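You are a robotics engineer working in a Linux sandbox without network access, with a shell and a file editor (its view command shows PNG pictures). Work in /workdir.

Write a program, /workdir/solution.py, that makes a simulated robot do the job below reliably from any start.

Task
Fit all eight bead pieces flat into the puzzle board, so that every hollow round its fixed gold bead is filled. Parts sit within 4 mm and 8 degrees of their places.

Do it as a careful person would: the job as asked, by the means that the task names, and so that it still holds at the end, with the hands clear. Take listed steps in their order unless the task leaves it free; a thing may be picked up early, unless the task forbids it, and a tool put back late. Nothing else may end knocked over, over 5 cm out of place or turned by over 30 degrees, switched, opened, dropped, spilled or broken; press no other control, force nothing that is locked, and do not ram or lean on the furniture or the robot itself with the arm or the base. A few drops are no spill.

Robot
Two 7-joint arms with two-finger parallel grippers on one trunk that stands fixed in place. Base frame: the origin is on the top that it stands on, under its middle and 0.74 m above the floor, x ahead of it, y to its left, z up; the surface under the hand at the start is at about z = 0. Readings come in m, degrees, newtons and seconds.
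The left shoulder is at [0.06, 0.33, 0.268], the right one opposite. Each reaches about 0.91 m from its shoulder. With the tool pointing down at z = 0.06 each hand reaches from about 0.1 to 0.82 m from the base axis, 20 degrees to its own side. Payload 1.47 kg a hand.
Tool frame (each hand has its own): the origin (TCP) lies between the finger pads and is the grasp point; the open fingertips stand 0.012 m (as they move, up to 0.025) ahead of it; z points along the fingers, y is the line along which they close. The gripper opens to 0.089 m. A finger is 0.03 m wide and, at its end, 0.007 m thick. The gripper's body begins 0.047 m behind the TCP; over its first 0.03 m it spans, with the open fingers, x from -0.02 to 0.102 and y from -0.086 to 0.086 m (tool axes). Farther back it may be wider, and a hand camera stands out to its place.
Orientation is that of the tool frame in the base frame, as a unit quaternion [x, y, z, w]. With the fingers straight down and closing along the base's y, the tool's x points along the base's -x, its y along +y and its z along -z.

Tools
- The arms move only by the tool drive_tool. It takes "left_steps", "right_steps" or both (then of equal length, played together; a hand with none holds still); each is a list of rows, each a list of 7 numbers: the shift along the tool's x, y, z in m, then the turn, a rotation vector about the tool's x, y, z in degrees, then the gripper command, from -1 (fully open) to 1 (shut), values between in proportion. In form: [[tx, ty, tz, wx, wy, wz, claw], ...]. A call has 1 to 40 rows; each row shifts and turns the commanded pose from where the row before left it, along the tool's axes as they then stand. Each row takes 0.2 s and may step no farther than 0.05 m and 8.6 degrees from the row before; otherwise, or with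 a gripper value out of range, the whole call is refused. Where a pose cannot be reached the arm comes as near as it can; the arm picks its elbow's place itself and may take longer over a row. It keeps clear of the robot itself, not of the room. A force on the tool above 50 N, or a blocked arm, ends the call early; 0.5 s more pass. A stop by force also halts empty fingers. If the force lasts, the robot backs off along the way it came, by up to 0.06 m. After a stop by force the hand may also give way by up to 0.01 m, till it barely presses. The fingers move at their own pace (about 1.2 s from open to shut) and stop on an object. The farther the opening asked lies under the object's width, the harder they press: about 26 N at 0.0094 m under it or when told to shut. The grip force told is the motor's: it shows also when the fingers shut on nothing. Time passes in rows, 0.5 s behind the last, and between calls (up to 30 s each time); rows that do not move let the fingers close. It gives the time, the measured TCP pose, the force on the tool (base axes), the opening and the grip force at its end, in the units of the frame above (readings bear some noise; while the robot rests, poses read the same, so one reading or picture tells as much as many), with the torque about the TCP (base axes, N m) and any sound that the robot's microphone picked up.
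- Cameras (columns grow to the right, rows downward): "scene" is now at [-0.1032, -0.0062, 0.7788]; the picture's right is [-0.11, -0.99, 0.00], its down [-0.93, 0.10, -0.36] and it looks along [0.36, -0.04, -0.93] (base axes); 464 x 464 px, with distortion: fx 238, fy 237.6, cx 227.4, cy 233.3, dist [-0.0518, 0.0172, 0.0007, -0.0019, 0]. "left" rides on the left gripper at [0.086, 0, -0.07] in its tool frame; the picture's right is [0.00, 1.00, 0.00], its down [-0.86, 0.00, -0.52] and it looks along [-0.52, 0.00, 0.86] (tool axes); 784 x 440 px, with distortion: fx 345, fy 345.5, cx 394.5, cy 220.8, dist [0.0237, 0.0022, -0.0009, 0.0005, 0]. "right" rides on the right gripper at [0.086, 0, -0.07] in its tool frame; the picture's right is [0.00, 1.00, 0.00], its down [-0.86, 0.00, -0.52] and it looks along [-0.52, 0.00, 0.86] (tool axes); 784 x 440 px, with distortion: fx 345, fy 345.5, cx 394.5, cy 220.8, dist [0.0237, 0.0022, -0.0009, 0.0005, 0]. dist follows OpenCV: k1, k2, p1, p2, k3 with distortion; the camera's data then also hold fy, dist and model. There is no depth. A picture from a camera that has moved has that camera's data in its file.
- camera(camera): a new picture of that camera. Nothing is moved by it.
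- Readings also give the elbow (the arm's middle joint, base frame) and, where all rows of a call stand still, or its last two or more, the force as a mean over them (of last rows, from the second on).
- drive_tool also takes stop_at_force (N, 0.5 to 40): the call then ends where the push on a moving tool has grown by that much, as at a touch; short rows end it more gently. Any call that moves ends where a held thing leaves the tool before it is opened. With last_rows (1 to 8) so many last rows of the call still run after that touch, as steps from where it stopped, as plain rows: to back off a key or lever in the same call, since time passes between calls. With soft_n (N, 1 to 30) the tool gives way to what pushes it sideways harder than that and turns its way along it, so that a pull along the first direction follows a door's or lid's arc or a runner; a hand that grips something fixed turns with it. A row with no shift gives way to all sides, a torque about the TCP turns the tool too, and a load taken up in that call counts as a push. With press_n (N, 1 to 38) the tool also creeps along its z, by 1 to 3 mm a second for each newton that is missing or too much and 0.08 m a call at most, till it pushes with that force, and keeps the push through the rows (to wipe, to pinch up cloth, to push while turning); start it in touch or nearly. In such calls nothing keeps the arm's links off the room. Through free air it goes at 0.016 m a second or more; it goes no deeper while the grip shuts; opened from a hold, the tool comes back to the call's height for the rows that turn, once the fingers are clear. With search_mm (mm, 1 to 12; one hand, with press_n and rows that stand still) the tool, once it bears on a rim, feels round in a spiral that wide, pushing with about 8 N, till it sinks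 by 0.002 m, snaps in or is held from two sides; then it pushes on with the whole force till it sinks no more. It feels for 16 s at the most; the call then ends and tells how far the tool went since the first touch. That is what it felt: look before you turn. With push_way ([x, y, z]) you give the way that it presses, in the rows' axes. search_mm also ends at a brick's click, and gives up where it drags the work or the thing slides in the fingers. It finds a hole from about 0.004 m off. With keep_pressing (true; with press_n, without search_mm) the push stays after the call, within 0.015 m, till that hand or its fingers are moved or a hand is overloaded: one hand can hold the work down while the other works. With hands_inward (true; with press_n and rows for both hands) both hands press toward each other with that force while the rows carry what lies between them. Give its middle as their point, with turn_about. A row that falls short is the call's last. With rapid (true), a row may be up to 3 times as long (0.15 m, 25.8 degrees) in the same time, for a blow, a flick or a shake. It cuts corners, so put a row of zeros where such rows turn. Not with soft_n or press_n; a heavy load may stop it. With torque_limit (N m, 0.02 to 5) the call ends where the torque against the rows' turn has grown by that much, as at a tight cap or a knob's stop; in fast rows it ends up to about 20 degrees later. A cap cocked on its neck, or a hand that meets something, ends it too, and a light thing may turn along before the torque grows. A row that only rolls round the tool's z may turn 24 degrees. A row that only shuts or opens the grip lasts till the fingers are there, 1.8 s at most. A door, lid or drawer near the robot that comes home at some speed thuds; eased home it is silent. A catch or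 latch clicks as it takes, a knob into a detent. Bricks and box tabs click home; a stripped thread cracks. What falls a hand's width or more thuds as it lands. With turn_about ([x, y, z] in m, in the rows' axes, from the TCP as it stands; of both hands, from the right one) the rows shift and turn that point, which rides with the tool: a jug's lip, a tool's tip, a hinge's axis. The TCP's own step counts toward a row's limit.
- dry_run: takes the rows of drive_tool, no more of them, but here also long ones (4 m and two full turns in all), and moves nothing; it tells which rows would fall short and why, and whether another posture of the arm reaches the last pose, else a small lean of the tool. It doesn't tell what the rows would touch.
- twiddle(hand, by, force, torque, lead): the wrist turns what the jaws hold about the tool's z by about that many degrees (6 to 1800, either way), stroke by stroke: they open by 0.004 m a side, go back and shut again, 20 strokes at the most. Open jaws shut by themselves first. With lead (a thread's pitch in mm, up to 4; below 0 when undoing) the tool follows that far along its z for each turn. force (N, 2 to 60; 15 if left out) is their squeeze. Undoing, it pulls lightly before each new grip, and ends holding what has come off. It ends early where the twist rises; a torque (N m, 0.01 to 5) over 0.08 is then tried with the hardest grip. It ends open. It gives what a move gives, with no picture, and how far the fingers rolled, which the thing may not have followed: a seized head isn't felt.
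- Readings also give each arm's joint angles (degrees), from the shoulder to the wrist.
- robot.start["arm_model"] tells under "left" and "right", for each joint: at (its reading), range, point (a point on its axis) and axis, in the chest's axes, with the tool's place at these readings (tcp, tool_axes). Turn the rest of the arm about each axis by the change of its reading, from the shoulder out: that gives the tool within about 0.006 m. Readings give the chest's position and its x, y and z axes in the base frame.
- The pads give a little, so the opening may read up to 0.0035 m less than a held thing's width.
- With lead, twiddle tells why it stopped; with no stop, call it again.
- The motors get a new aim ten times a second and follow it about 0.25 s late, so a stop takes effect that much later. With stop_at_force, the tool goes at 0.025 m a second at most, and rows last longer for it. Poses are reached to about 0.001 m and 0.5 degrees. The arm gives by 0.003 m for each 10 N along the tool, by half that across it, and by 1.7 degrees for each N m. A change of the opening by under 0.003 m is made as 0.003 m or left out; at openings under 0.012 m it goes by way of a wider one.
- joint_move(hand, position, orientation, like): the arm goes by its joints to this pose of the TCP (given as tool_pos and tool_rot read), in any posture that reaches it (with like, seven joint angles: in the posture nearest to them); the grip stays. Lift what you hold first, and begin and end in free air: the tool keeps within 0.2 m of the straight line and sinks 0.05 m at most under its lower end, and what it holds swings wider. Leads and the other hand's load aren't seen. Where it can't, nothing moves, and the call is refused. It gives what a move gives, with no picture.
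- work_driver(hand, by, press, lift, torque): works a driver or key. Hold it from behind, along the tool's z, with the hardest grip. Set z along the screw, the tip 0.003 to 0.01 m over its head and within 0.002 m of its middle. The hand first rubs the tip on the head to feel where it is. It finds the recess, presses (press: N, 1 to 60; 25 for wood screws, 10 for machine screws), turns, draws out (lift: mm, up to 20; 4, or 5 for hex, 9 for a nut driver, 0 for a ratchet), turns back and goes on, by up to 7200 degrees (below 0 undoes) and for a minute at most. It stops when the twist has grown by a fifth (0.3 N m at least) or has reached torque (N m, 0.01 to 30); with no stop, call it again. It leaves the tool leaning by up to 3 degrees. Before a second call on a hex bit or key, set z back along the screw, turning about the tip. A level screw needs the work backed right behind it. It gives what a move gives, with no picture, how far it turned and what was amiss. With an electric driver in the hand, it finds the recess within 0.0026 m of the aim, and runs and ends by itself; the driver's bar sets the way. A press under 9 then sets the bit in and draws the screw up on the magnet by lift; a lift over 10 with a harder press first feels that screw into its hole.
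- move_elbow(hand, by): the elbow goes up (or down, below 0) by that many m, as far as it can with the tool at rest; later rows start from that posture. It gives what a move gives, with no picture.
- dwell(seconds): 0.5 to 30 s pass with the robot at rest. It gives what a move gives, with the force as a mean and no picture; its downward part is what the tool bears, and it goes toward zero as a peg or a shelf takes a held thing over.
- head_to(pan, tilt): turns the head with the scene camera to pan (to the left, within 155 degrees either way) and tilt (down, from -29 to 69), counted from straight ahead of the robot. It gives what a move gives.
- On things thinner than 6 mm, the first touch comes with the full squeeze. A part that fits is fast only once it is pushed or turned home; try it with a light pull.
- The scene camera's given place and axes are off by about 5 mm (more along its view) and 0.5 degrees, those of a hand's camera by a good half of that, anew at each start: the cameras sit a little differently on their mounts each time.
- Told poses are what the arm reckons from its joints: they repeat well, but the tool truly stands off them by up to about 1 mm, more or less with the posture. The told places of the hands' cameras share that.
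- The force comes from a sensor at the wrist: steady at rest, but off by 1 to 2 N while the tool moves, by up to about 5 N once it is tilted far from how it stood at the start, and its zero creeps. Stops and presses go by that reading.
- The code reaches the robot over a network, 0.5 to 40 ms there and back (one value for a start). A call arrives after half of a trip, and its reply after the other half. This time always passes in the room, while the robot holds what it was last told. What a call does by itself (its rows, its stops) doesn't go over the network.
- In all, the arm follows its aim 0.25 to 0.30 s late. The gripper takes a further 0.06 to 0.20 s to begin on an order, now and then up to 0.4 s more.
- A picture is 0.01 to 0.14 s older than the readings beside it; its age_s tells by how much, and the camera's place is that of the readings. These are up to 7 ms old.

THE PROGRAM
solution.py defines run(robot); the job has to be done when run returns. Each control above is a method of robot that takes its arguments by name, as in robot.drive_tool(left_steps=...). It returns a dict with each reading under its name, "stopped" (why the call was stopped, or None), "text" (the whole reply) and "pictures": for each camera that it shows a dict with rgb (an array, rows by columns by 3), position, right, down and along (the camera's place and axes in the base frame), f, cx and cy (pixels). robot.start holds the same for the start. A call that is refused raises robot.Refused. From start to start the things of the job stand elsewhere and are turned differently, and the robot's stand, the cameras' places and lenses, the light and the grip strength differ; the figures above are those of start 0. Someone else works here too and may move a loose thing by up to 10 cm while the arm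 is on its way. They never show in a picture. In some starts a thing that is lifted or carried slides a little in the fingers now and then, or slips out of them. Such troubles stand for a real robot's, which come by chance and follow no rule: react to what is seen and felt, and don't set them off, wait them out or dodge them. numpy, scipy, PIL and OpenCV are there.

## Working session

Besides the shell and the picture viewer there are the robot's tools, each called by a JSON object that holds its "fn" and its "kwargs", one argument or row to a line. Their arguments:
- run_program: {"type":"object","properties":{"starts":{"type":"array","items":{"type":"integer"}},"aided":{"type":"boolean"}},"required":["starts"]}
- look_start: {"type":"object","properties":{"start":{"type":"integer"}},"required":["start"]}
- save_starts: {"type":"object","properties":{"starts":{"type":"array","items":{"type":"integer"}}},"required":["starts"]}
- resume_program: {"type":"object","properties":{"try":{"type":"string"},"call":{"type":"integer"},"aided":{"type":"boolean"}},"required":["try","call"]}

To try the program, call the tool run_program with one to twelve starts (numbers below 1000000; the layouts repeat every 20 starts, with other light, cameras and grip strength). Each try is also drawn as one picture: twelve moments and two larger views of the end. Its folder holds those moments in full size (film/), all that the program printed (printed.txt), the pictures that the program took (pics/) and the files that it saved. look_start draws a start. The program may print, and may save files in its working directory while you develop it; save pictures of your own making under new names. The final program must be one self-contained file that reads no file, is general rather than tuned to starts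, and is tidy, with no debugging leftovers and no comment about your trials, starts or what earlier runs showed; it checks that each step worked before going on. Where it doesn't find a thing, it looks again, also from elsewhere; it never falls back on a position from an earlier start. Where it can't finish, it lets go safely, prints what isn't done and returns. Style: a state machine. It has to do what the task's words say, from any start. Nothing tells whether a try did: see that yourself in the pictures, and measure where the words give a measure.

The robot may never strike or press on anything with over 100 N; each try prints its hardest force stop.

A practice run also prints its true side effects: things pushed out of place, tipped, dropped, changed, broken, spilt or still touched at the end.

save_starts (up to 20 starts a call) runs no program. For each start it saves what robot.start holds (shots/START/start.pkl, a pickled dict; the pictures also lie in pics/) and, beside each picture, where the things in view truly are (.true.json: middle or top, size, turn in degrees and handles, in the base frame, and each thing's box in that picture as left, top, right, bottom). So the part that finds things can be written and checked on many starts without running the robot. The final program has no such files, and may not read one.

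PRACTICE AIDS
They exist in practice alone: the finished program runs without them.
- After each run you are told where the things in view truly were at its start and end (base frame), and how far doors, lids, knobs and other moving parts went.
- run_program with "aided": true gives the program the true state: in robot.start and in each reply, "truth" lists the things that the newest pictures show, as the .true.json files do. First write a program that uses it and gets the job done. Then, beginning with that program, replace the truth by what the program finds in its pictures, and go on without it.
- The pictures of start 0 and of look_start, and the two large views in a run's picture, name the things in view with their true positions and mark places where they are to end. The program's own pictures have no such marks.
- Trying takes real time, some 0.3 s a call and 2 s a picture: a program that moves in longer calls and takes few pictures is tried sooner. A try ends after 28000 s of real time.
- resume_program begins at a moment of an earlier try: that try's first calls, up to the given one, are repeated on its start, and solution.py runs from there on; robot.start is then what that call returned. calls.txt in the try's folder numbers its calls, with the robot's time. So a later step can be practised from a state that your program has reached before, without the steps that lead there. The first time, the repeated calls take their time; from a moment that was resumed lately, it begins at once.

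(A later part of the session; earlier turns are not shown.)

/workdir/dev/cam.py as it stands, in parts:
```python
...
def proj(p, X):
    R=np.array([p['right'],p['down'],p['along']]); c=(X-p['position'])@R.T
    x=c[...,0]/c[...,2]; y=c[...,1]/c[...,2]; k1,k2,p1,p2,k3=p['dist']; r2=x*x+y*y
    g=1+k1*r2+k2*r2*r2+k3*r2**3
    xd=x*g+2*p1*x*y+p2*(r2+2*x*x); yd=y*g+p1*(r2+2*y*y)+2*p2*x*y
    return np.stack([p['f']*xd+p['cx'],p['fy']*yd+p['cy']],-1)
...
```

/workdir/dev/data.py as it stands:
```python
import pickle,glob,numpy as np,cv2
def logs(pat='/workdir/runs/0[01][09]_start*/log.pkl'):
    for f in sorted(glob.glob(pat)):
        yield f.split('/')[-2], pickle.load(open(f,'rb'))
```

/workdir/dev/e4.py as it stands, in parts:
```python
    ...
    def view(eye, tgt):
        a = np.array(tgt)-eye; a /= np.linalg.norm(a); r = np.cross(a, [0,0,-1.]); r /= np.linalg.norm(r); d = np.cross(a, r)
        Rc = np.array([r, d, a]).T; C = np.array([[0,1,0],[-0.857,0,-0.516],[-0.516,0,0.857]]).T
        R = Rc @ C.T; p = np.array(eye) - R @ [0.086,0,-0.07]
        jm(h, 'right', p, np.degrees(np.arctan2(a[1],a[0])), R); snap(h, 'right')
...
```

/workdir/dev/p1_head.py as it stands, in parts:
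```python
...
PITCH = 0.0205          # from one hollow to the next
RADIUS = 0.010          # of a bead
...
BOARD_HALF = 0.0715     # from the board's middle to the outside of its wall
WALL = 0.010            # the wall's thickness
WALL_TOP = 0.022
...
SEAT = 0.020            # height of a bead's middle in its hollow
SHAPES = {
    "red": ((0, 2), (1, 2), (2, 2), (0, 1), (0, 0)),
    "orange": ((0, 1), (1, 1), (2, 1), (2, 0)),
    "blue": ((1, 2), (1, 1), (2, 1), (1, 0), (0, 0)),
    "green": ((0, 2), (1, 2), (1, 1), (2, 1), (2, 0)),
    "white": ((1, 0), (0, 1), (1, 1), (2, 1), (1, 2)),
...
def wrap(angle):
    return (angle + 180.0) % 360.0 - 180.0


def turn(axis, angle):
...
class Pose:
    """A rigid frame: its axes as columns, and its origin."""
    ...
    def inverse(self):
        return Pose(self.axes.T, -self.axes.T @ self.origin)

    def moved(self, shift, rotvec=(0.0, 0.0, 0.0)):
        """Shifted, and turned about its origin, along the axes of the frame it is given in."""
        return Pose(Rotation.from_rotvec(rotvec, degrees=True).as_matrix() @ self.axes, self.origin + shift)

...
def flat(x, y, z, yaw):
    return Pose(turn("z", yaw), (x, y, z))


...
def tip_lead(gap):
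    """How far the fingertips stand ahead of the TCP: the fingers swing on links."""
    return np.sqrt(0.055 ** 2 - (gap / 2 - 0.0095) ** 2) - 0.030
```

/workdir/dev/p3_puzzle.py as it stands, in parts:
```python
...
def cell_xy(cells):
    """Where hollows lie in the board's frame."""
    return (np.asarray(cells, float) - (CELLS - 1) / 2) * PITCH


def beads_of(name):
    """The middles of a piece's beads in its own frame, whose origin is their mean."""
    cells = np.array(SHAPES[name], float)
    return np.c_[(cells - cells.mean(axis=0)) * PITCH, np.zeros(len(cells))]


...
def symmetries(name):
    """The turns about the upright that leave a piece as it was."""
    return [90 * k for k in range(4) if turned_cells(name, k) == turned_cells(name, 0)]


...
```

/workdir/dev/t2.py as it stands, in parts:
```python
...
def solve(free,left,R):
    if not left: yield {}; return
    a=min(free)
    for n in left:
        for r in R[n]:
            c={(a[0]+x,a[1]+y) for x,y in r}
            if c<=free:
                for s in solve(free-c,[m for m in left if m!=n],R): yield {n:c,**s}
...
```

View /workdir/viz/a.png

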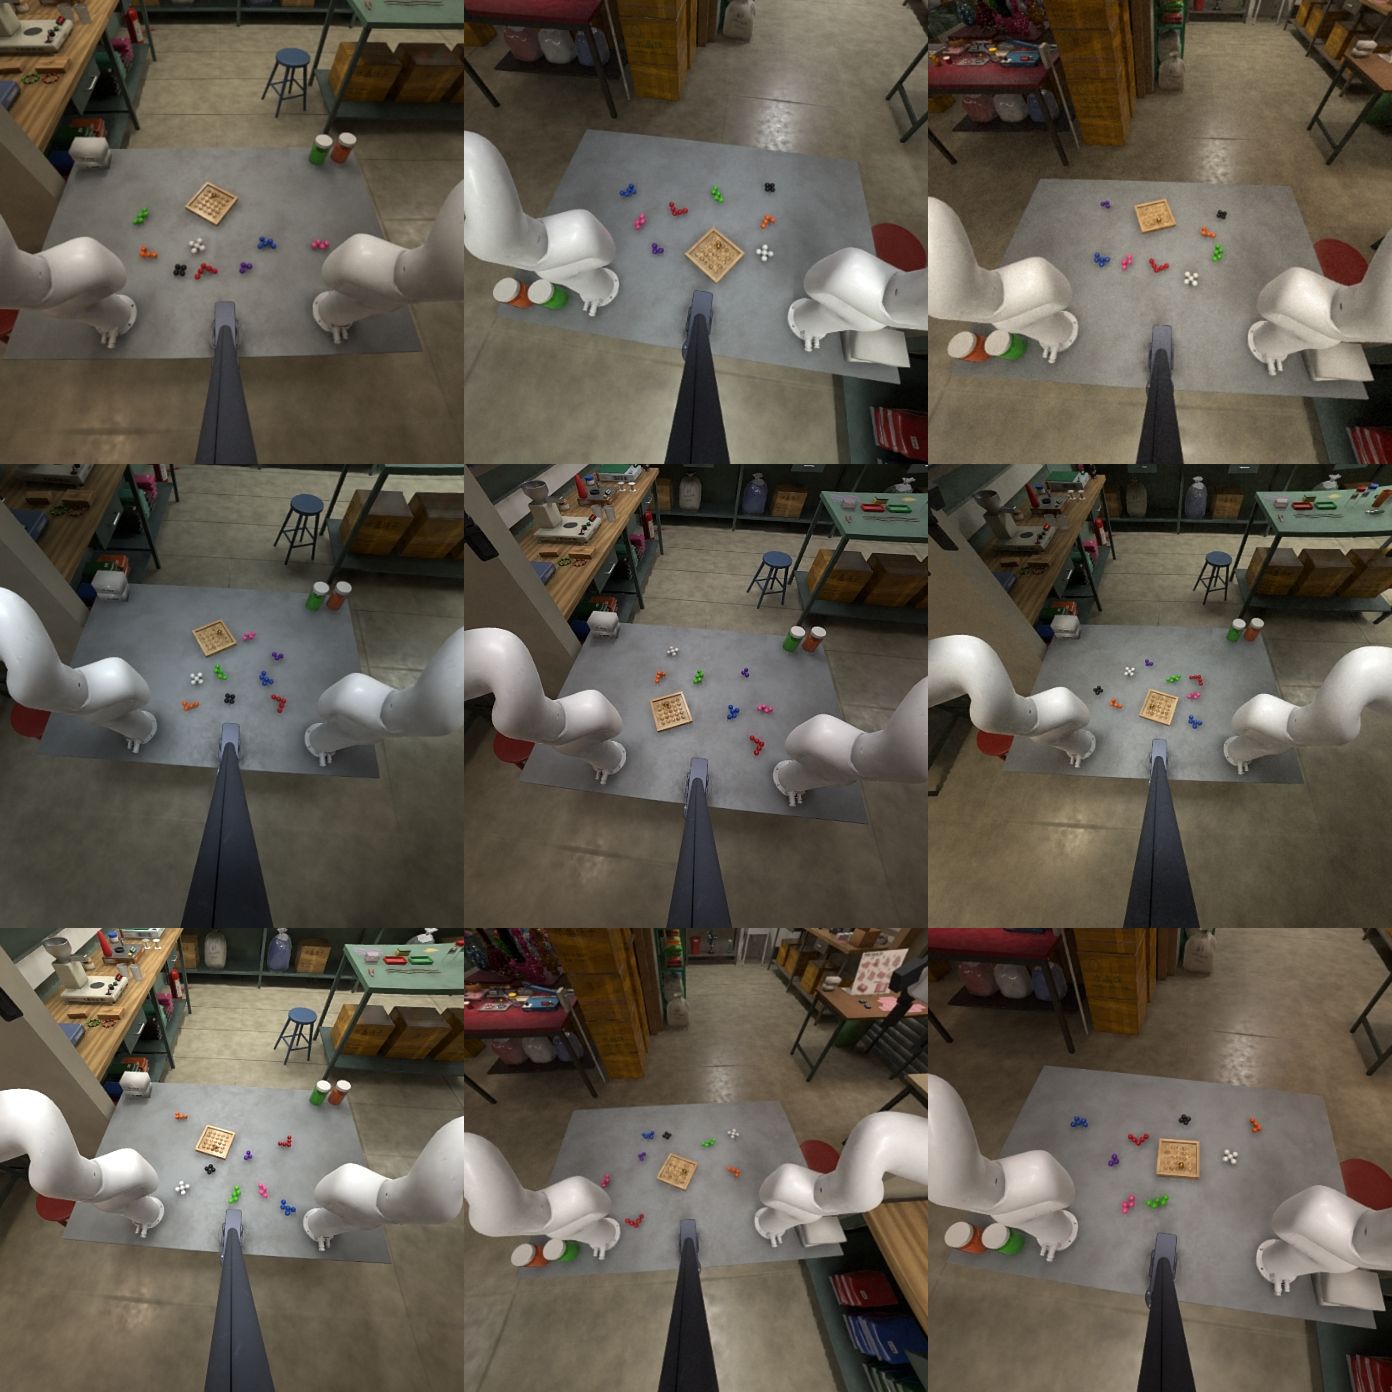

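View /workdir/viz/b.png

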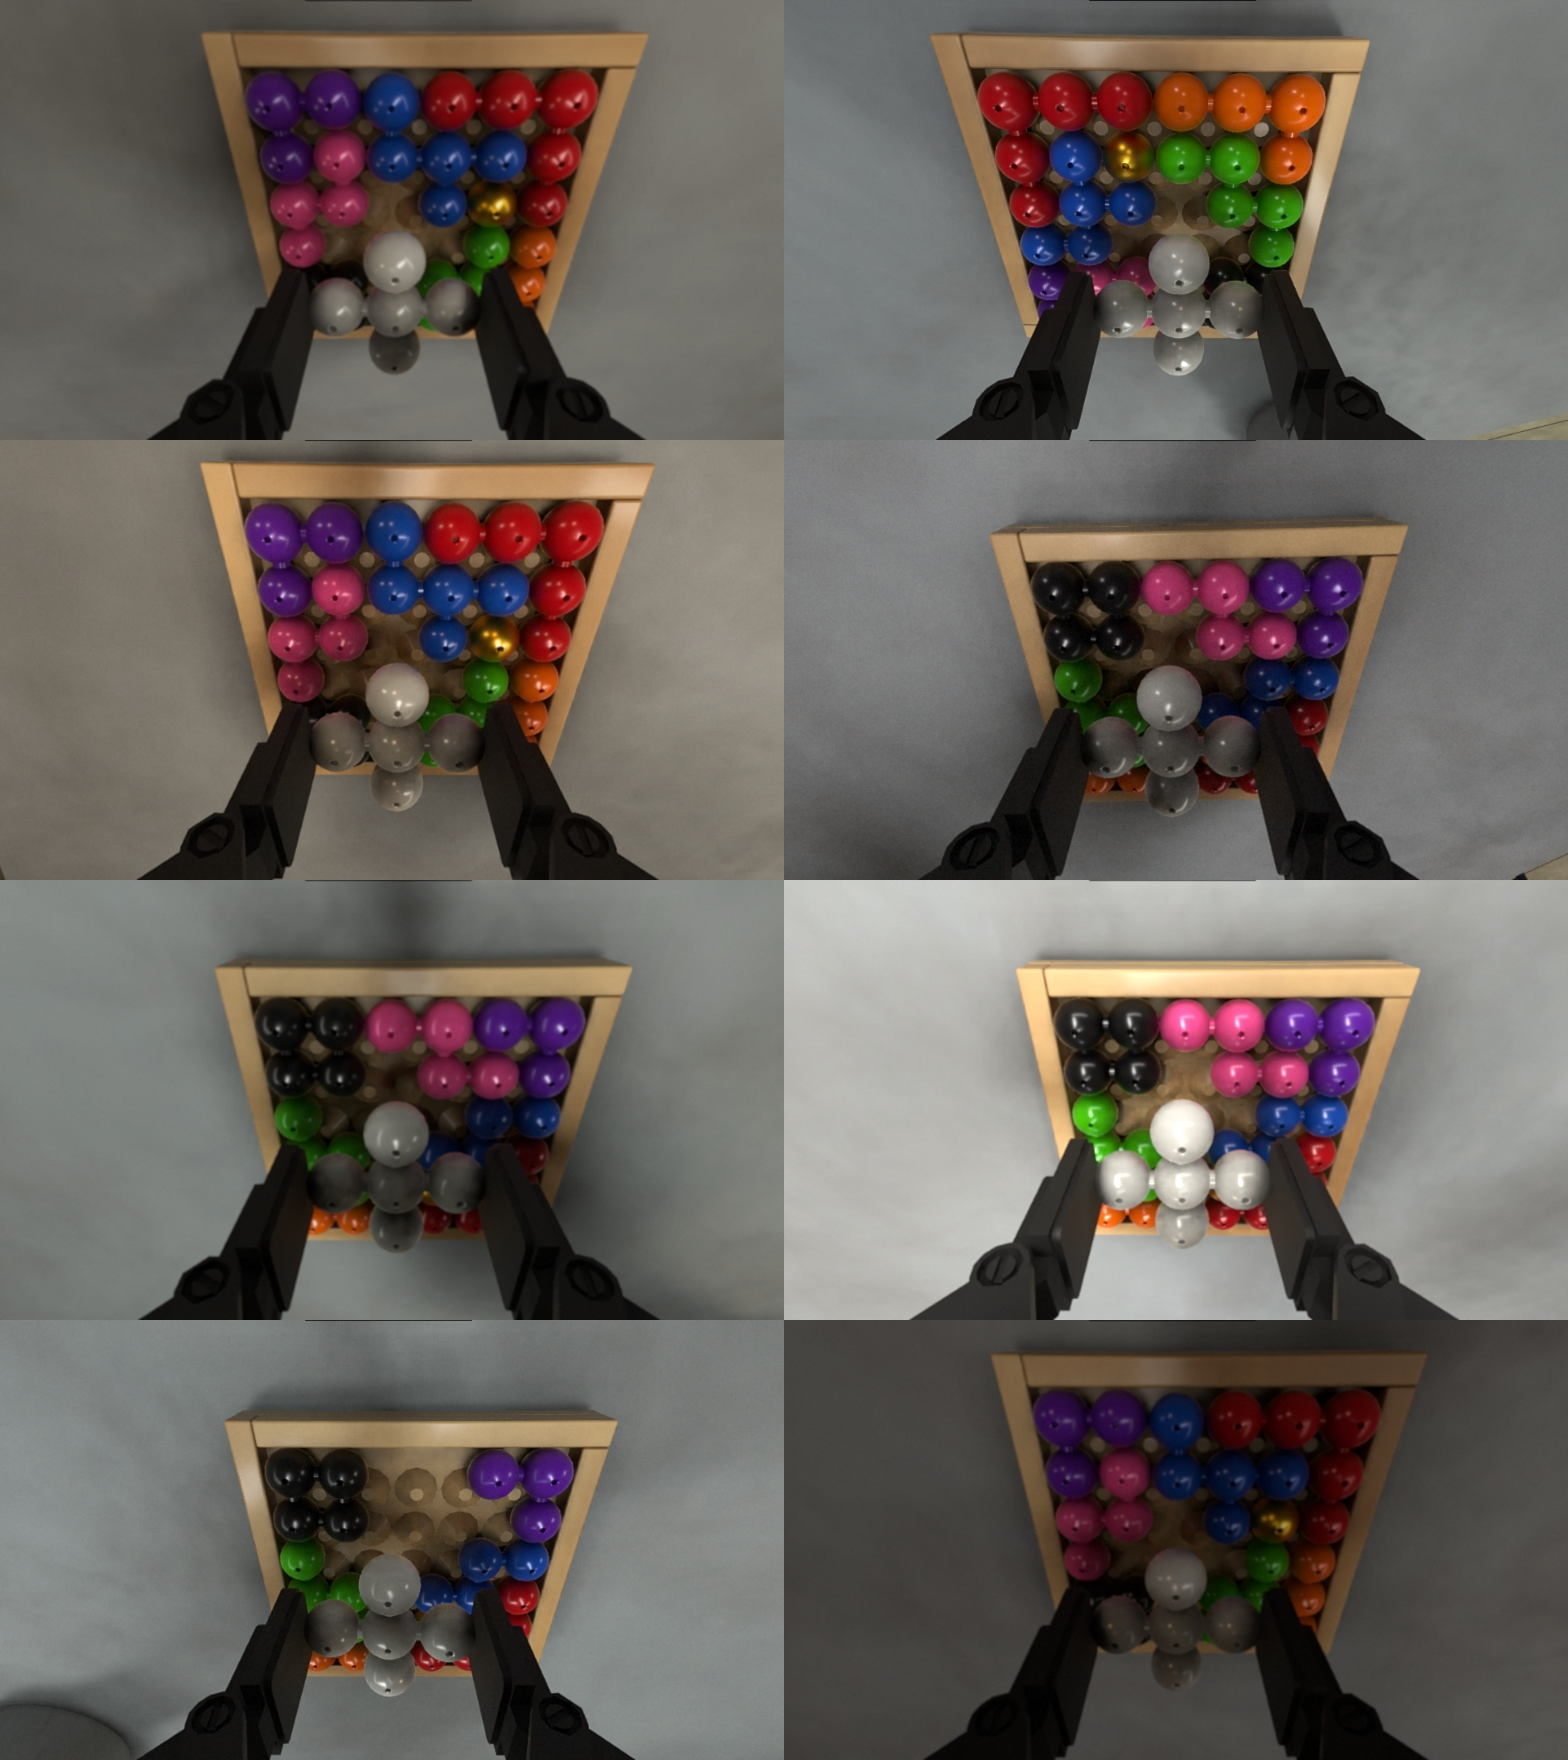

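```bash
cd /workdir; cat > dev/lib.py <<'EOF'
"""dev helper: loads the parts into one namespace, and gives truth poses"""
import sys,os,pickle,glob,json,time
sys.path.insert(0,'/workdir/dev')
for part in ('p1_head','p2_kin','p3_puzzle','p4_plan','p5_vision','p6_rig'):
    if os.path.exists(f'/workdir/dev/{part}.py'): exec(compile(open(f'/workdir/dev/{part}.py').read(),part,'exec'))
np.set_printoptions(precision=4, suppress=True, linewidth=170)
from data import logs
NAMES=list(SHAPES)
def pose_of(n,t):
    c=np.array(SHAPES[n],float); off=np.r_[(c.mean(0)-(c.max(0)+c.min(0))/2)*PITCH,0]
    return flat(*t['centre'],t['yaw'])@Pose(origin=off)
def truth_of(l):
    T=l['truth']; P=[t for t in T if t['name'].startswith('bead')]; B=[t for t in T if 'board' in t['name']]
    return (flat(*B[0]['centre'][:2],0,B[0]['yaw']) if B else None), ({n:pose_of(n,t) for n,t in zip(NAMES,P)} if len(P)==8 else None)
def tool_of(l):
    h=l['cam']; r=l['reading']; return Pose(Rotation.from_quat(r[h+'_tool_rot']).as_matrix(), r[h+'_tool_pos'])
EOF
cat > dev/v1.py <<'EOF'
from lib import *
from cam import proj
S={n:[] for n in NAMES+['wood','gold','floor']}
for run,L in logs():
    for l in L:
        B,P=truth_of(l); p=l['pic']; im=p['rgb'].astype(np.float32)
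        if P is None or l['tag'] not in('high','low','lifted','done','survey'): continue
        px=im[::4,::4].reshape(-1,3)
        if l['cam']=='scene':
            g=np.stack(np.meshgrid(np.linspace(.2,.6,30),np.linspace(-.3,.3,30),[0.]),-1).reshape(-1,3); uv=proj(p,g).astype(int); px=im[uv[:,1],uv[:,0]]
        else: px=im[:280:4,::4].reshape(-1,3)
        grey=np.median(px,0); im=cv2.GaussianBlur(im/grey,(0,0),0.8 if l['cam']=='scene' else 2)
        def add(n,X):
            uv=proj(p,X)
            for (u,v),x in zip(uv,X):
                if (x-p['position'])@p['along']>0.05 and 20<u<im.shape[1]-20 and 20<v<(280 if l['cam']!='scene' else 440): S[n].append([*im[int(v+.5),int(u+.5)],l['cam']=='scene'])
        for n in NAMES: add(n,P[n]@beads_of(n))
        if B is not None:
            add('wood',B@np.array([turn('z',90*k)@(t,0.0665,0.022) for k in range(4) for t in (-.04,0,.04)])); add('gold',B@np.r_[cell_xy((2,4)),SEAT][None])
for n,s in S.items():
  for sc in (0,1):
    a=np.array(s).reshape(-1,4); a=a[a[:,3]==sc,:3]
    if not len(a): continue
    hsv=cv2.cvtColor(a[None].astype(np.float32),cv2.COLOR_RGB2HSV)[0]; h=hsv[:,0]; m=np.median(h); h=m+wrap(h-m)
    if n=='red': h=wrap(hsv[:,0])
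    print(f'{n:7s}',sc,len(a),'rgb',np.round(np.median(a,0),2),'hue',np.round(np.percentile(h,[3,25,50,75,97])),'sat',np.round(np.percentile(hsv[:,1],[3,25,50,75,97]),2),'val',np.round(np.percentile(hsv[:,2],[3,25,50,75,97]),2))
EOF
cd dev; sed -i "s#'runs/0#'/workdir/runs/0#; s#f.split('/')\[1\]#f.split('/')[-2]#" data.py; python v1.py
```

```text
red     0 296 rgb [1.09 0.15 0.18] hue [-3. -3. -2. -1.  1.] sat [0.65 0.79 0.86 0.9  0.94] val [0.59 0.9  1.09 1.25 1.51]
red     1 40 rgb [0.96 0.36 0.38] hue [-3. -2. -2. -1. -1.] sat [0.23 0.55 0.63 0.68 0.72] val [0.73 0.88 0.96 1.05 1.17]
orange  0 177 rgb [1.28 0.52 0.08] hue [17. 20. 21. 22. 24.] sat [0.69 0.85 0.93 0.97 0.99] val [0.83 1.07 1.28 1.62 2.1 ]
orange  1 32 rgb [1.26 0.69 0.47] hue [15. 17. 18. 18. 19.] sat [0.38 0.59 0.64 0.68 0.8 ] val [0.98 1.12 1.26 1.34 1.49]
blue    0 332 rgb [0.18 0.44 1.04] hue [220. 221. 222. 224. 226.] sat [0.61 0.76 0.82 0.86 0.91] val [0.49 0.78 1.04 1.27 1.64]
blue    1 40 rgb [0.36 0.51 0.88] hue [223. 224. 224. 225. 226.] sat [0.29 0.5  0.6  0.68 0.7 ] val [0.73 0.82 0.88 0.95 1.03]
green   0 245 rgb [0.43 1.09 0.11] hue [ 99. 101. 102. 104. 107.] sat [0.64 0.79 0.89 0.94 0.98] val [0.54 0.85 1.09 1.29 1.71]
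green   1 40 rgb [0.6  1.08 0.42] hue [104. 105. 106. 107. 111.] sat [0.31 0.5  0.59 0.68 0.74] val [0.75 1.01 1.08 1.17 1.32]
white   0 225 rgb [1.4  1.37 1.34] hue [-131.   28.   32.   40.  179.] sat [0.01 0.04 0.05 0.08 0.14] val [0.75 1.2  1.41 1.57 1.79]
white   1 40 rgb [1.31 1.28 1.28] hue [-119.   21.   31.   61.  208.] sat [0.   0.01 0.02 0.03 0.04] val [0.98 1.19 1.31 1.41 1.68]
purple  0 181 rgb [0.59 0.22 0.94] hue [263. 267. 269. 271. 275.] sat [0.47 0.66 0.74 0.8  0.84] val [0.53 0.73 0.94 1.14 1.42]
purple  1 24 rgb [0.62 0.43 0.84] hue [258. 265. 267. 267. 269.] sat [0.17 0.41 0.5  0.6  0.63] val [0.69 0.78 0.84 0.9  1.  ]
pink    0 221 rgb [1.45 0.49 0.89] hue [329. 333. 336. 338. 340.] sat [0.5  0.63 0.67 0.69 0.75] val [0.81 1.14 1.45 1.67 2.06]
pink    1 32 rgb [1.22 0.59 0.86] hue [332. 334. 336. 337. 338.] sat [0.29 0.47 0.55 0.58 0.6 ] val [0.95 1.11 1.22 1.3  1.53]
black   0 299 rgb [0.21 0.19 0.19] hue [ 13.  24. 220. 326. 364.] sat [0.02 0.05 0.11 0.17 0.38] val [0.06 0.13 0.21 0.31 0.53]
black   1 32 rgb [0.35 0.36 0.37] hue [ 80. 232. 317. 369. 408.] sat [0.01 0.01 0.02 0.04 0.06] val [0.19 0.31 0.37 0.46 0.76]
wood    0 557 rgb [1.37 1.12 0.85] hue [26. 31. 33. 35. 41.] sat [0.21 0.35 0.39 0.43 0.51] val [0.64 1.15 1.37 1.54 1.9 ]
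wood    1 96 rgb [1.31 1.13 0.89] hue [29. 31. 32. 33. 37.] sat [0.15 0.28 0.34 0.38 0.44] val [0.9  1.24 1.31 1.39 1.61]
gold    0 51 rgb [0.94 0.64 0.07] hue [32. 38. 42. 43. 55.] sat [0.45 0.85 0.92 0.95 0.97] val [0.51 0.7  0.94 1.18 1.88]
gold    1 8 rgb [0.99 0.72 0.36] hue [31. 34. 36. 37. 40.] sat [0.56 0.61 0.66 0.7  0.71] val [0.85 0.96 0.99 1.17 1.25]
```

```bash
cd /workdir/dev; cat > p5_vision.py <<'EOF'
# ---------------------------------------------------------------- seeing

BOARD = "board"
# Hue, its spread, and the saturations between which a colour begins to count, once the table is made grey.
COLOURS = {"red": (-2, 9, 0.3, 0.6), "orange": (20, 8, 0.4, 0.65), "green": (103, 25, 0.3, 0.55),
           "blue": (222, 18, 0.3, 0.55), "purple": (268, 20, 0.25, 0.5), "pink": (336, 12, 0.25, 0.5),
           "gold": (42, 14, 0.65, 0.85), BOARD: (33, 12, 0.12, 0.27)}
TABLE = (np.array([-0.04, -0.60]), np.array([0.72, 0.60]))      # the corners of the ground that is searched
GRID = 0.002

# How far a fit may stray from its first guess: in x, y, z and in turns about them.
LYING = (0.02, 0.02, 1e-5, 0.01, 0.01, 20)
LEVEL = (0.02, 0.02, 0.02, 0.01, 0.01, 20)
HELD = (0.004, 0.004, 0.002, 8, 8, 8)
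FREE = (0.02, 0.02, 0.02, 30, 30, 30)


def ramp(value, low, high):
    return np.clip((value - low) / (high - low), 0, 1)


def likeness(name, rgb):
    """How much these colours, in units of the table's grey, look like the thing: from 0 to 1."""
    hsv = cv2.cvtColor(np.float32(rgb).reshape(1, -1, 3), cv2.COLOR_RGB2HSV)[0]
    hue, saturation, value = hsv.T.reshape(3, *rgb.shape[:-1])
    if name == "black":
        return ramp(value, 0.65, 0.4) * ramp(saturation * value, 0.2, 0.1)
    if name == "white":
        return ramp(value, 0.15, 0.3) * ramp(saturation, 0.3, 0.15)
    middle, spread, low, high = COLOURS[name]
    return ramp(np.abs(wrap(hue - middle)), 1.4 * spread, 0.7 * spread) * ramp(saturation, low, high)


def ground(low, high, z, step):
    x, y = (np.arange(a, b, step) for a, b in zip(low, high))
    return np.stack(np.meshgrid(x, y, [z], indexing="ij"), axis=-1)[:, :, 0]


class View:
    """A picture in units of the table's grey, with the camera that took it."""

    def __init__(self, picture, offset=(0.0, 0.0, 0.0), tool=None, gap=None):
        self.camera = Pose(np.transpose([picture[axis] for axis in ("right", "down", "along")]),
                           np.add(picture["position"], offset))
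        self.focus, self.middle = np.array([picture["f"], picture["fy"]]), np.array([picture["cx"], picture["cy"]])
        self.distortion = picture["dist"]
        self.rgb = np.float32(picture["rgb"]) + 1
        self.clear = np.pad(np.ones(np.subtract(self.rgb.shape[:2], 6), np.float32), 3)
        if tool is not None:
            self.rgb = cv2.GaussianBlur(self.rgb, (0, 0), 0.9)
            self.mask_fingers(tool, gap)
        points = ground((0.02, -0.5), (0.66, 0.5), 0.0, 0.008)
        colours = self.sample(self.rgb, points)[self.sees(points)]
        colours = colours[np.ptp(colours, axis=1) < 0.25 * colours.max(axis=1, initial=0)]
        self.rgb /= np.median(colours if len(colours) > 20 else self.rgb.reshape(-1, 3), axis=0)

    def mask_fingers(self, tool, gap):
        for side in (-1, 1):
            corners = [(x, side * (gap / 2 + y), tip_lead(gap) - back) for x in (-0.016, 0.017)
                       for back, thickness in ((-0.001, 0.008), (0.02, 0.015), (0.055, 0.04))
                       for y in (-0.001, thickness)]
            cv2.fillConvexPoly(self.clear, cv2.convexHull(np.int32(self.project(tool @ corners))), 0.0)

    def project(self, points):
        local = self.camera.inverse() @ points
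        x, y = np.moveaxis(np.clip(local[..., :2] / np.maximum(local[..., 2:], 1e-3), -2, 2), -1, 0)
        k1, k2, p1, p2, k3 = self.distortion
        r2 = x * x + y * y
        radial = 1 + r2 * (k1 + r2 * (k2 + r2 * k3))
        bent = np.stack([x * radial + 2 * p1 * x * y + p2 * (r2 + 2 * x * x),
                         y * radial + 2 * p2 * x * y + p1 * (r2 + 2 * y * y)], axis=-1)
        return np.where(r2[..., None] < 3.5, bent * self.focus + self.middle, -1000.0)

    def sample(self, image, points):
        """The image's values where these points, an array of rows by columns by 3, appear."""
        return cv2.remap(image, np.float32(self.project(points)), None, cv2.INTER_LINEAR,
                         borderMode=cv2.BORDER_REPLICATE)

    def sees(self, points):
        return self.sample(self.clear, points) > 0.99

    def rays(self, points):
        """The unit directions from the camera to these points, and how far they are."""
        reach = np.linalg.norm(points - self.camera.origin, axis=-1, keepdims=True)
        return (points - self.camera.origin) / reach, reach


def stencil(name):
    """Points of a thing's own frame that show its colour, and points round it that do not."""
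    if name == BOARD:
        return (np.array([turn("z", 90 * k) @ (along, out, 0) for k in range(4) for along in (-0.06, -0.02, 0.02, 0.06)])
                for out in (BOARD_HALF - WALL / 2, BOARD_HALF + 0.014))
    cells = set(SHAPES[name])
    beside = {(x + dx, y + dy) for x, y in cells for dx, dy in ((1, 0), (0, 1), (-1, 0), (0, -1))} - cells
    shift = np.mean(SHAPES[name], axis=0)
    return beads_of(name), np.c_[(np.array(sorted(beside)) - shift) * PITCH, np.zeros(len(beside))]


def search(view, name, low, high, z, count=1, sides=(0,)):
    """The best places of a thing between two corners of the level z, each with a score of up to 1."""
    inside, outside = stencil(name)
    margin = int(np.linalg.norm(outside, axis=1).max() / GRID) + 2
    points = ground(low - margin * GRID, high + margin * GRID, z, GRID)
    rgb, seen = view.sample(view.rgb, points), view.sees(points)
    if name in ("white", "black"):
        brightness = np.where(seen, rgb.mean(axis=2), 1.0)
        rgb = rgb * np.float32(100 / (cv2.medianBlur(np.uint8(np.clip(100 * brightness, 0, 255)), 45) + 1.0))[..., None]
    like = likeness(name, rgb) * (ramp(rgb.mean(axis=2), 1.05, 1.3) if name == "white" else 1)
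    like = cv2.GaussianBlur(np.float32(np.where(seen, like, 0.15)), (0, 0), 0.003 / GRID)
    rows, columns = np.subtract(like.shape, 2 * margin)

    def at(offsets):
        return np.array([like[i:i + rows, j:j + columns] for i, j in margin + np.int32(np.round(offsets[:, :2] / GRID))])

    period = 90 if name == BOARD else 360 // len(symmetries(name))
    turns = [turn("z", yaw) @ turn("x", side) for side in sides for yaw in range(0, period, 3 if name == BOARD else 6)]
    best, which = np.full((rows, columns), -1.0), np.zeros((rows, columns), int)
    for k, axes in enumerate(turns):
        within, around = at(inside @ axes.T), at(outside @ axes.T)
        score = 0.75 * within.mean(axis=0) + 0.25 * within.min(axis=0) - 0.75 * around.mean(axis=0) - 0.25 * around.max(axis=0)
        which[score > best] = k
        best = np.maximum(best, score)
    found = []
    for _ in range(count):
        i, j = np.unravel_index(best.argmax(), best.shape)
        found.append((best[i, j], Pose(turns[which[i, j]], points[i + margin, j + margin])))
        best[max(i - 12, 0):i + 13, max(j - 12, 0):j + 13] = -1
    return found


def covered(view, points, beads, margin, behind=False):
    """For each point and bead, whether the bead hides the point or, if asked, stands behind it."""
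    rays, reach = view.rays(points)
    along = rays @ (beads - view.camera.origin).T
    across = np.sum((beads - view.camera.origin) ** 2, axis=1) - along ** 2
    return (across < (RADIUS + margin) ** 2) & (behind | (along < reach))


def silhouette(view, name, pose, others):
    """Points of a thing's outline that the camera can see, with their outward normals."""
    if name == BOARD:
        points, normals = [], []
        for k in range(4):
            edge = pose @ flat(0, 0, 0, 90 * k)
            facing = (edge.inverse() @ view.camera.origin)[1] > BOARD_HALF
            line = edge @ [(t, BOARD_HALF, 0.0 if facing else WALL_TOP) for t in np.linspace(-0.066, 0.066, 34)]
            across = np.cross(edge.axes[:, 0], view.rays(line)[0])
            points.append(line)
            normals.append(across / np.linalg.norm(across, axis=1, keepdims=True))
        points, normals = np.vstack(points), np.vstack(normals)
        keep = np.ones(len(points), bool)
    else:
        beads = pose @ beads_of(name)
        rays, reach = view.rays(beads)
        first = np.cross(rays, view.camera.axes[:, 1])
        first /= np.linalg.norm(first, axis=1, keepdims=True)
        angles = np.radians(np.arange(0, 360, 10))[:, None, None]
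        slant = RADIUS / reach
        normals = (np.cos(angles) * first + np.sin(angles) * np.cross(rays, first)) * np.sqrt(1 - slant ** 2) - slant * rays
        points, normals = (beads + RADIUS * normals).reshape(-1, 3), normals.reshape(-1, 3)
        keep = covered(view, points, beads, 0.0015, behind=True).sum(axis=1) == 1
    keep &= view.sees(points[:, None] + normals[:, None] * np.array([[-0.001], [0.001]])).all(axis=1)
    if len(others):
        keep &= ~covered(view, points, others, 0.001).any(axis=1)
    return points[keep], normals[keep]


def edges(view, name, points, normals, window):
    """How far out along each normal the thing's edge shows, and how plainly: from 0 to 1."""
    pixel = view.rays(points)[1].mean() / view.focus[0]
    steps = np.arange(-int(2 * window / pixel) - 8, int(2 * window / pixel) + 9) * pixel / 2
    rgb = view.sample(view.rgb, points[:, None] + normals[:, None] * steps[:, None])
    if name == BOARD:
        warmth = (rgb[..., 0] - rgb[..., 2]) / rgb.sum(axis=2)
        change = 6 * np.maximum(warmth[:, 4:-8] - warmth[:, 8:-4], 0) * ramp(warmth[:, 12:], 0.12, 0.06)
    else:
        level = np.log(rgb + 0.12)
        change = np.linalg.norm(level[:, 4:-8] - level[:, 8:-4], axis=2)
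    like = likeness(name, rgb)
    change *= 0.1 + 0.9 * like[:, :-12]
    steps = steps[6:-6]
    before, middle, after = change[:, :-2], change[:, 1:-1], change[:, 2:]
    plain = np.where((middle >= before) & (middle > after), middle / (middle + 0.15), 0)
    row, k = np.arange(len(points)), np.argmax(plain * np.exp(-(steps[1:-1] / (window + pixel)) ** 2), axis=1)
    bend = np.maximum(2 * middle - before - after, 1e-6)[row, k]
    return steps[1:-1][k] + np.clip((after - before)[row, k] / (2 * bend), -0.5, 0.5) * pixel / 2, plain[row, k]


@dataclass
class Fit:
    pose: Pose
    support: float      # the share of the visible outline that lies on an edge
    points: int


def fit(view, name, guess, slack, others=(), windows=(0.005, 0.004, 0.003, 0.002, 0.001, 0.001)):
    """Move a thing's outline onto the edges in the picture."""
    pose, stiffness = guess, 0.001 / np.r_[slack, 0.0001]
    for window in windows:
        points, normals = silhouette(view, name, pose, others)
        if len(points) < 20:
            return Fit(guess, 0.0, 0)
        offsets, plain = edges(view, name, points, normals, window)
        slopes = np.c_[normals, np.radians(np.cross(points - pose.origin, normals)), np.ones(len(points))]
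        strayed = np.r_[pose.origin - guess.origin,
                        Rotation.from_matrix(pose.axes @ guess.axes.T).as_rotvec(degrees=True), 0]
        step = np.zeros(7)
        for scale in window * np.array([2, 1, 0.5, 0.3, 0.3]):
            weighted = slopes.T * plain / (1 + ((offsets - slopes @ step) / scale) ** 2) ** 2
            step = np.linalg.solve(weighted @ slopes + np.diag(stiffness ** 2),
                                   weighted @ offsets - stiffness ** 2 * strayed)
        pose = pose.moved(step[:3], step[3:6])
    support = np.mean(ramp(np.abs(offsets - slopes @ step), 0.0007, 0.0003) * ramp(plain, 0.15, 0.35))
    return Fit(pose, support, len(points))


EOF
cat > v2.py <<'EOF'
from lib import *
# scene coarse search on all shots + survey logs
def scene_sets():
    for run,L in logs():
        B,P=truth_of(L[0])
        if P: yield run,L[0]['pic'],B,P
    for s in range(20):
        st=pickle.load(open(f'/workdir/shots/{s}/start.pkl','rb')); f=glob.glob(f'/workdir/shots/{s}/**/*scene.true.json',recursive=True)[0]; T=json.load(open(f))
        T=T if isinstance(T,list) else T[list(T)[0]]
        B,P=truth_of(dict(truth=T))
        yield s,st['pictures']['scene'],B,P
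for run,p,B,P in scene_sets():
    t=time.time(); v=View(p); out=''
    for n in NAMES+[BOARD]:
        r=search(v,n,*TABLE,WALL_TOP if n==BOARD else RADIUS,2); T=B if n==BOARD else P and P[n]
        e=np.linalg.norm((r[0][1].origin-T.origin)[:2])*1e3 if T else -1
        per=90 if n==BOARD else 360//len(symmetries(n)); dy=(r[0][1].yaw-T.yaw+per/2)%per-per/2 if T else 0
        out+=f' {n[:3]} {r[0][0]:.2f}/{r[1][0]:5.2f} {e:2.0f} {dy:3.0f}{"!" if e>20 or abs(dy)>20 else " "}|'
    print(str(run)[-4:],out,round(time.time()-t,1))
EOF
python v2.py
```

```text
art8  red 0.97/ 0.35  7   3 | ora 0.99/ 0.53  7  -2 | blu 0.98/ 0.24  6   3 | gre 0.99/ 0.45  6  -0 | whi 0.91/ 0.52  9   1 | pur 0.98/ 0.20  7   2 | pin 0.99/ 0.14  7  -4 | bla 0.99/ 0.07  5  -4 | boa 0.92/ 0.06  7  -2 | 2.0
t101  red 0.97/ 0.35  6  -2 | ora 0.99/ 0.74  5   3 | blu 0.99/ 0.21  7  -2 | gre 0.98/ 0.56  5   5 | whi 0.99/ 0.49  4   2 | pur 0.98/ 0.22  7   1 | pin 0.99/ 0.12  5   3 | bla 0.97/ 0.37  5  14 | boa 0.99/ 0.09  4  -1 | 1.3
t104  red 0.96/ 0.35 10   2 | ora 0.95/ 0.82  7  -5 | blu 0.98/ 0.18 10  -0 | gre 0.97/ 0.57  9   1 | whi 0.97/ 0.50  7  -2 | pur 0.96/ 0.15 15  -1 | pin 0.97/ 0.19 11   3 | bla 0.99/ 0.43  9   2 | boa 0.96/ 0.07 16  -1 | 1.3
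t106  red 0.98/ 0.35 10  -3 | ora 0.97/ 0.51  9   3 | blu 0.98/ 0.25 12  -1 | gre 0.97/ 0.45 11   4 | whi 0.95/ 0.47 13   3 | pur 0.98/ 0.18 11   7 | pin 0.98/ 0.17 12   1 | bla 0.98/ 0.11 10   6 | boa 0.97/ 0.15 10   2 | 1.7
t109  red 0.92/ 0.34  4   4 | ora 0.92/ 0.48  7   1 | blu 0.97/ 0.26  5   3 | gre 0.92/ 0.44  5   0 | whi 0.98/ 0.58  6   2 | pur 0.94/ 0.18  6  -3 | pin 0.96/ 0.13  4   0 | bla 0.95/ 0.08 10   1 | boa 0.95/ 0.08  4   1 | 1.8
t116  red 0.95/ 0.35  4   0 | ora 0.94/ 0.47  2  -3 | blu 0.99/ 0.26  5  -2 | gre 0.98/ 0.45  3  -1 | whi 0.91/ 0.43  3  -2 | pur 0.95/ 0.20  3   6 | pin 0.97/ 0.21  5   3 | bla 0.98/ 0.10  2  -3 | boa 0.88/ 0.07  7  -3 | 1.6
t118  red 0.97/ 0.34  1   0 | ora 0.94/ 0.80  4   7 | blu 0.93/ 0.14  5   1 | gre 0.91/ 0.55  5   3 | whi 0.94/ 0.53 10   4 | pur 0.94/ 0.18  3   4 | pin 0.98/ 0.11  2   1 | bla 0.97/ 0.47  4  -1 | boa 0.98/ 0.09  1   0 | 1.6
t119  red 0.99/ 0.32  4   0 | ora 0.98/ 0.73 10   2 | blu 0.99/ 0.15  2  -3 | gre 0.99/ 0.57  2   0 | whi 0.98/ 0.49  4   1 | pur 0.98/ 0.19  3  -2 | pin 0.99/ 0.20  3   2 | bla 0.95/ 0.33  9   6 | boa 0.97/ 0.08  8   0 | 1.6Traceback (most recent call last):
  File "/workdir/dev/v2.py", line 12, in <module>
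    for run,p,B,P in scene_sets():
                     ~~~~~~~~~~^^
  File "/workdir/dev/v2.py", line 10, in scene_sets
    B,P=truth_of(dict(truth=T))
        ~~~~~~~~^^^^^^^^^^^^^^^
  File "/workdir/dev/lib.py", line 13, in truth_of
    T=l['truth']; P=[t for t in T if t['name'].startswith('bead')]; B=[t for t in T if 'board' in t['name']]
                                ^
TypeError: 'float' object is not iterable
```

```bash
cd /workdir/dev; python -c "
import json,glob
T=json.load(open(glob.glob('/workdir/shots/0/**/*scene.true.json',recursive=True)[0])); print({k:(v if not isinstance(v,list) else len(v)) for k,v in T.items()})"
sed -i "s/T=T if isinstance(T,list) else T\[list(T)\[0\]\]/T=[v for v in T.values() if isinstance(v,list)][0]/" v2.py; python v2.py | tail -20
```

```text
{'time_s': 0.0, 'things': 11}
0  red 0.98/ 0.47  6   2 | ora 0.99/ 0.53 11   2 | blu 0.99/ 0.49  8  -1 | gre 0.98/ 0.49  8  -3 | whi 0.92/ 0.64 15   1 | pur 0.99/ 0.88  7   1 | pin 0.99/ 0.18  6   0 | bla 0.94/ 0.73  6  -2 | boa 0.98/ 0.09  6  -2 | 1.5
1  red 0.98/ 0.36  8  -2 | ora 0.99/ 0.32  5   3 | blu 0.99/ 0.23  7  -2 | gre 0.99/ 0.29  6   4 | whi 0.99/ 0.50  5   2 | pur 0.99/ 0.21  5   1 | pin 0.99/ 0.16  5   3 | bla 0.95/ 0.41  8   2 | boa 0.99/ 0.20  8  -1 | 1.4
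2  red 0.95/ 0.37  5  -1 | ora 0.93/ 0.51  6  -1 | blu 0.98/ 0.29  2   2 | gre 0.97/ 0.44  6   3 | whi 0.93/ 0.43  7   3 | pur 0.94/ 0.20  1  -4 | pin 0.96/ 0.16  2   2 | bla 0.99/ 0.46  3   6 | boa 0.99/ 0.07  4   0 | 1.5
3  red 0.93/ 0.33  7   4 | ora 0.91/ 0.46  6   8 | blu 0.97/ 0.27  8   0 | gre 0.93/ 0.44  5  -1 | whi 0.96/ 0.50 12   3 | pur 0.90/ 0.19 12  -4 | pin 0.92/ 0.13  9  -3 | bla 0.97/ 0.37  8   4 | boa 0.94/ 0.07  2   1 | 1.8
4  red 0.92/ 0.33  2   2 | ora 0.81/ 0.46  2   1 | blu 0.95/ 0.24  3  -0 | gre 0.97/ 0.24  2   1 | whi 0.96/ 0.42  1  -2 | pur 0.87/ 0.14  7  -1 | pin 0.95/ 0.12  2   3 | bla 0.98/ 0.59  0   2 | boa 0.95/ 0.12  9  -1 | 1.8
5  red 0.94/ 0.32 -1   0 | ora 0.94/ 0.32 -1   0 | blu 0.99/ 0.24 -1   0 | gre 0.93/ 0.27 -1   0 | whi 0.44/ 0.43 -1   0 | pur 0.97/ 0.17 -1   0 | pin 0.97/ 0.23 -1   0 | bla 0.95/ 0.53 -1   0 | boa 0.97/ 0.23  2  -2 | 1.4
6  red 0.97/ 0.35  8  -3 | ora 0.95/ 0.50  4  -3 | blu 0.98/ 0.25  7  -1 | gre 0.95/ 0.43  6   4 | whi 0.90/ 0.45  6  -3 | pur 0.93/ 0.17  7  -5 | pin 0.96/ 0.18  7   1 | bla 0.98/ 0.59  6  -6 | boa 0.84/ 0.07 11   2 | 1.5
7  red 0.99/ 0.35 -1   0 | ora 0.98/ 0.52 -1   0 | blu 0.99/ 0.23 -1   0 | gre 0.98/ 0.46 -1   0 | whi 0.88/ 0.43 -1   0 | pur 0.98/ 0.17 -1   0 | pin 0.99/ 0.21 -1   0 | bla 0.56/ 0.46 -1   0 | boa 0.88/ 0.10  9   0 | 1.7
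8  red 0.97/ 0.35  7   3 | ora 0.99/ 0.54  7  -2 | blu 0.98/ 0.23  6   3 | gre 0.98/ 0.46  8  -0 | whi 0.92/ 0.45  9   1 | pur 0.98/ 0.20  7   2 | pin 0.99/ 0.14  7  -4 | bla 0.99/ 0.59  5  -4 | boa 0.89/ 0.10  9  -2 | 1.7
9  red 0.96/ 0.35  6  -2 | ora 0.97/ 0.47  4   1 | blu 0.98/ 0.25  4   3 | gre 0.97/ 0.45  7   0 | whi 0.96/ 0.43  2   2 | pur 0.96/ 0.20  7   3 | pin 0.99/ 0.19  6   0 | bla 0.98/ 0.60  6   1 | boa 0.88/ 0.07  6  -2 | 1.7
10  red 0.96/ 0.34 -1   0 | ora 0.91/ 0.46 -1   0 | blu 0.00/ 0.00 -1   0 | gre 0.95/ 0.43 -1   0 | whi 0.95/ 0.52 -1   0 | pur 0.88/ 0.27 -1   0 | pin 0.96/ 0.23 -1   0 | bla 0.98/ 0.22 -1   0 | boa 0.67/ 0.12 10  -2 | 1.7
11  red 0.98/ 0.37  8  -2 | ora 0.95/ 0.51  8   0 | blu 0.99/ 0.28  3  -2 | gre 0.98/ 0.45  7   2 | whi 0.90/ 0.59  7   1 | pur 0.98/ 0.19  5  -5 | pin 0.97/ 0.17  6  -1 | bla 0.99/ 0.60  7   0 | boa 0.80/ 0.12 10  -2 | 1.6
12  red 0.97/ 0.49  7   2 | ora 0.96/ 0.49  5  -4 | blu 0.97/ 0.27  7   3 | gre 0.97/ 0.46  4   2 | whi 0.92/ 0.53  7   3 | pur 0.98/ 0.57 10   6 | pin 0.97/ 0.23  8   3 | bla 0.96/ 0.57  5  -1 | boa 0.88/ 0.08  5  -1 | 1.3
13  red 0.98/ 0.34 12  -2 | ora 0.99/ 0.86 10  -1 | blu 0.99/ 0.18 14   0 | gre 0.99/ 0.31 14  -1 | whi 0.99/ 0.44  9  -2 | pur 0.99/ 0.20 12  -0 | pin 0.99/ 0.22 12   0 | bla 0.97/ 0.48 10  -3 | boa 0.97/ 0.12 10   0 | 1.2
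14  red 0.97/ 0.34 10   2 | ora 0.98/ 0.35 10  -1 | blu 0.97/ 0.23 10   4 | gre 0.97/ 0.34 11   1 | whi 0.95/ 0.47 10   6 | pur 0.98/ 0.19  8  -3 | pin 0.52/ 0.25 12   3 | bla 0.92/ 0.47 12  -5 | boa 0.97/ 0.24  9   2 | 1.9
15  red 0.95/ 0.33  9  -1 | ora 0.79/ 0.51 11  -0 | blu 0.89/ 0.22 11  -3 | gre 0.95/ 0.44 12   1 | whi 0.96/ 0.48 16   2 | pur 0.96/ 0.21  8   6 | pin 0.94/ 0.16  9  -2 | bla 0.98/ 0.53 11   4 | boa 0.92/ 0.11  9  -1 | 1.8
16  red 0.94/ 0.36 13   0 | ora 0.94/ 0.52 13  -3 | blu 0.98/ 0.25 12  -2 | gre 0.98/ 0.45 13  -1 | whi 0.95/ 0.49 12  -2 | pur 0.96/ 0.18 13  -6 | pin 0.99/ 0.21 12   3 | bla 0.99/ 0.58 11  -3 | boa 0.90/ 0.13 16  -3 | 1.7
17  red 0.96/ 0.35 14   0 | ora 0.97/ 0.51 10   7 | blu 0.98/ 0.41 10  -2 | gre 0.98/ 0.44 14  -3 | whi 0.92/ 0.54  9   1 | pur 0.97/ 0.77 11   1 | pin 0.98/ 0.22 12  -2 | bla 0.99/ 0.56 18  -5 | boa 0.90/ 0.12 15  -1 | 1.7
18  red 0.97/ 0.36  6   0 | ora 0.98/ 0.40  9   1 | blu 0.98/ 0.18  6   1 | gre 0.97/ 0.25  9   3 | whi 0.96/ 0.49 14   4 | pur 0.97/ 0.16  8  -8 | pin 0.99/ 0.14  4   1 | bla 0.99/ 0.49  6  -1 | boa 0.99/ 0.12  4   0 | 1.6
19  red 0.91/ 0.36 16   0 | ora 0.87/ 0.70 19   2 | blu 0.91/ 0.14 15  -3 | gre 0.95/ 0.33 14   0 | whi 0.95/ 0.52 16   1 | pur 0.91/ 0.19 16  -2 | pin 0.93/ 0.19 16   2 | bla 0.97/ 0.48 17   6 | boa 0.92/ 0.09 17   0 | 1.5
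```

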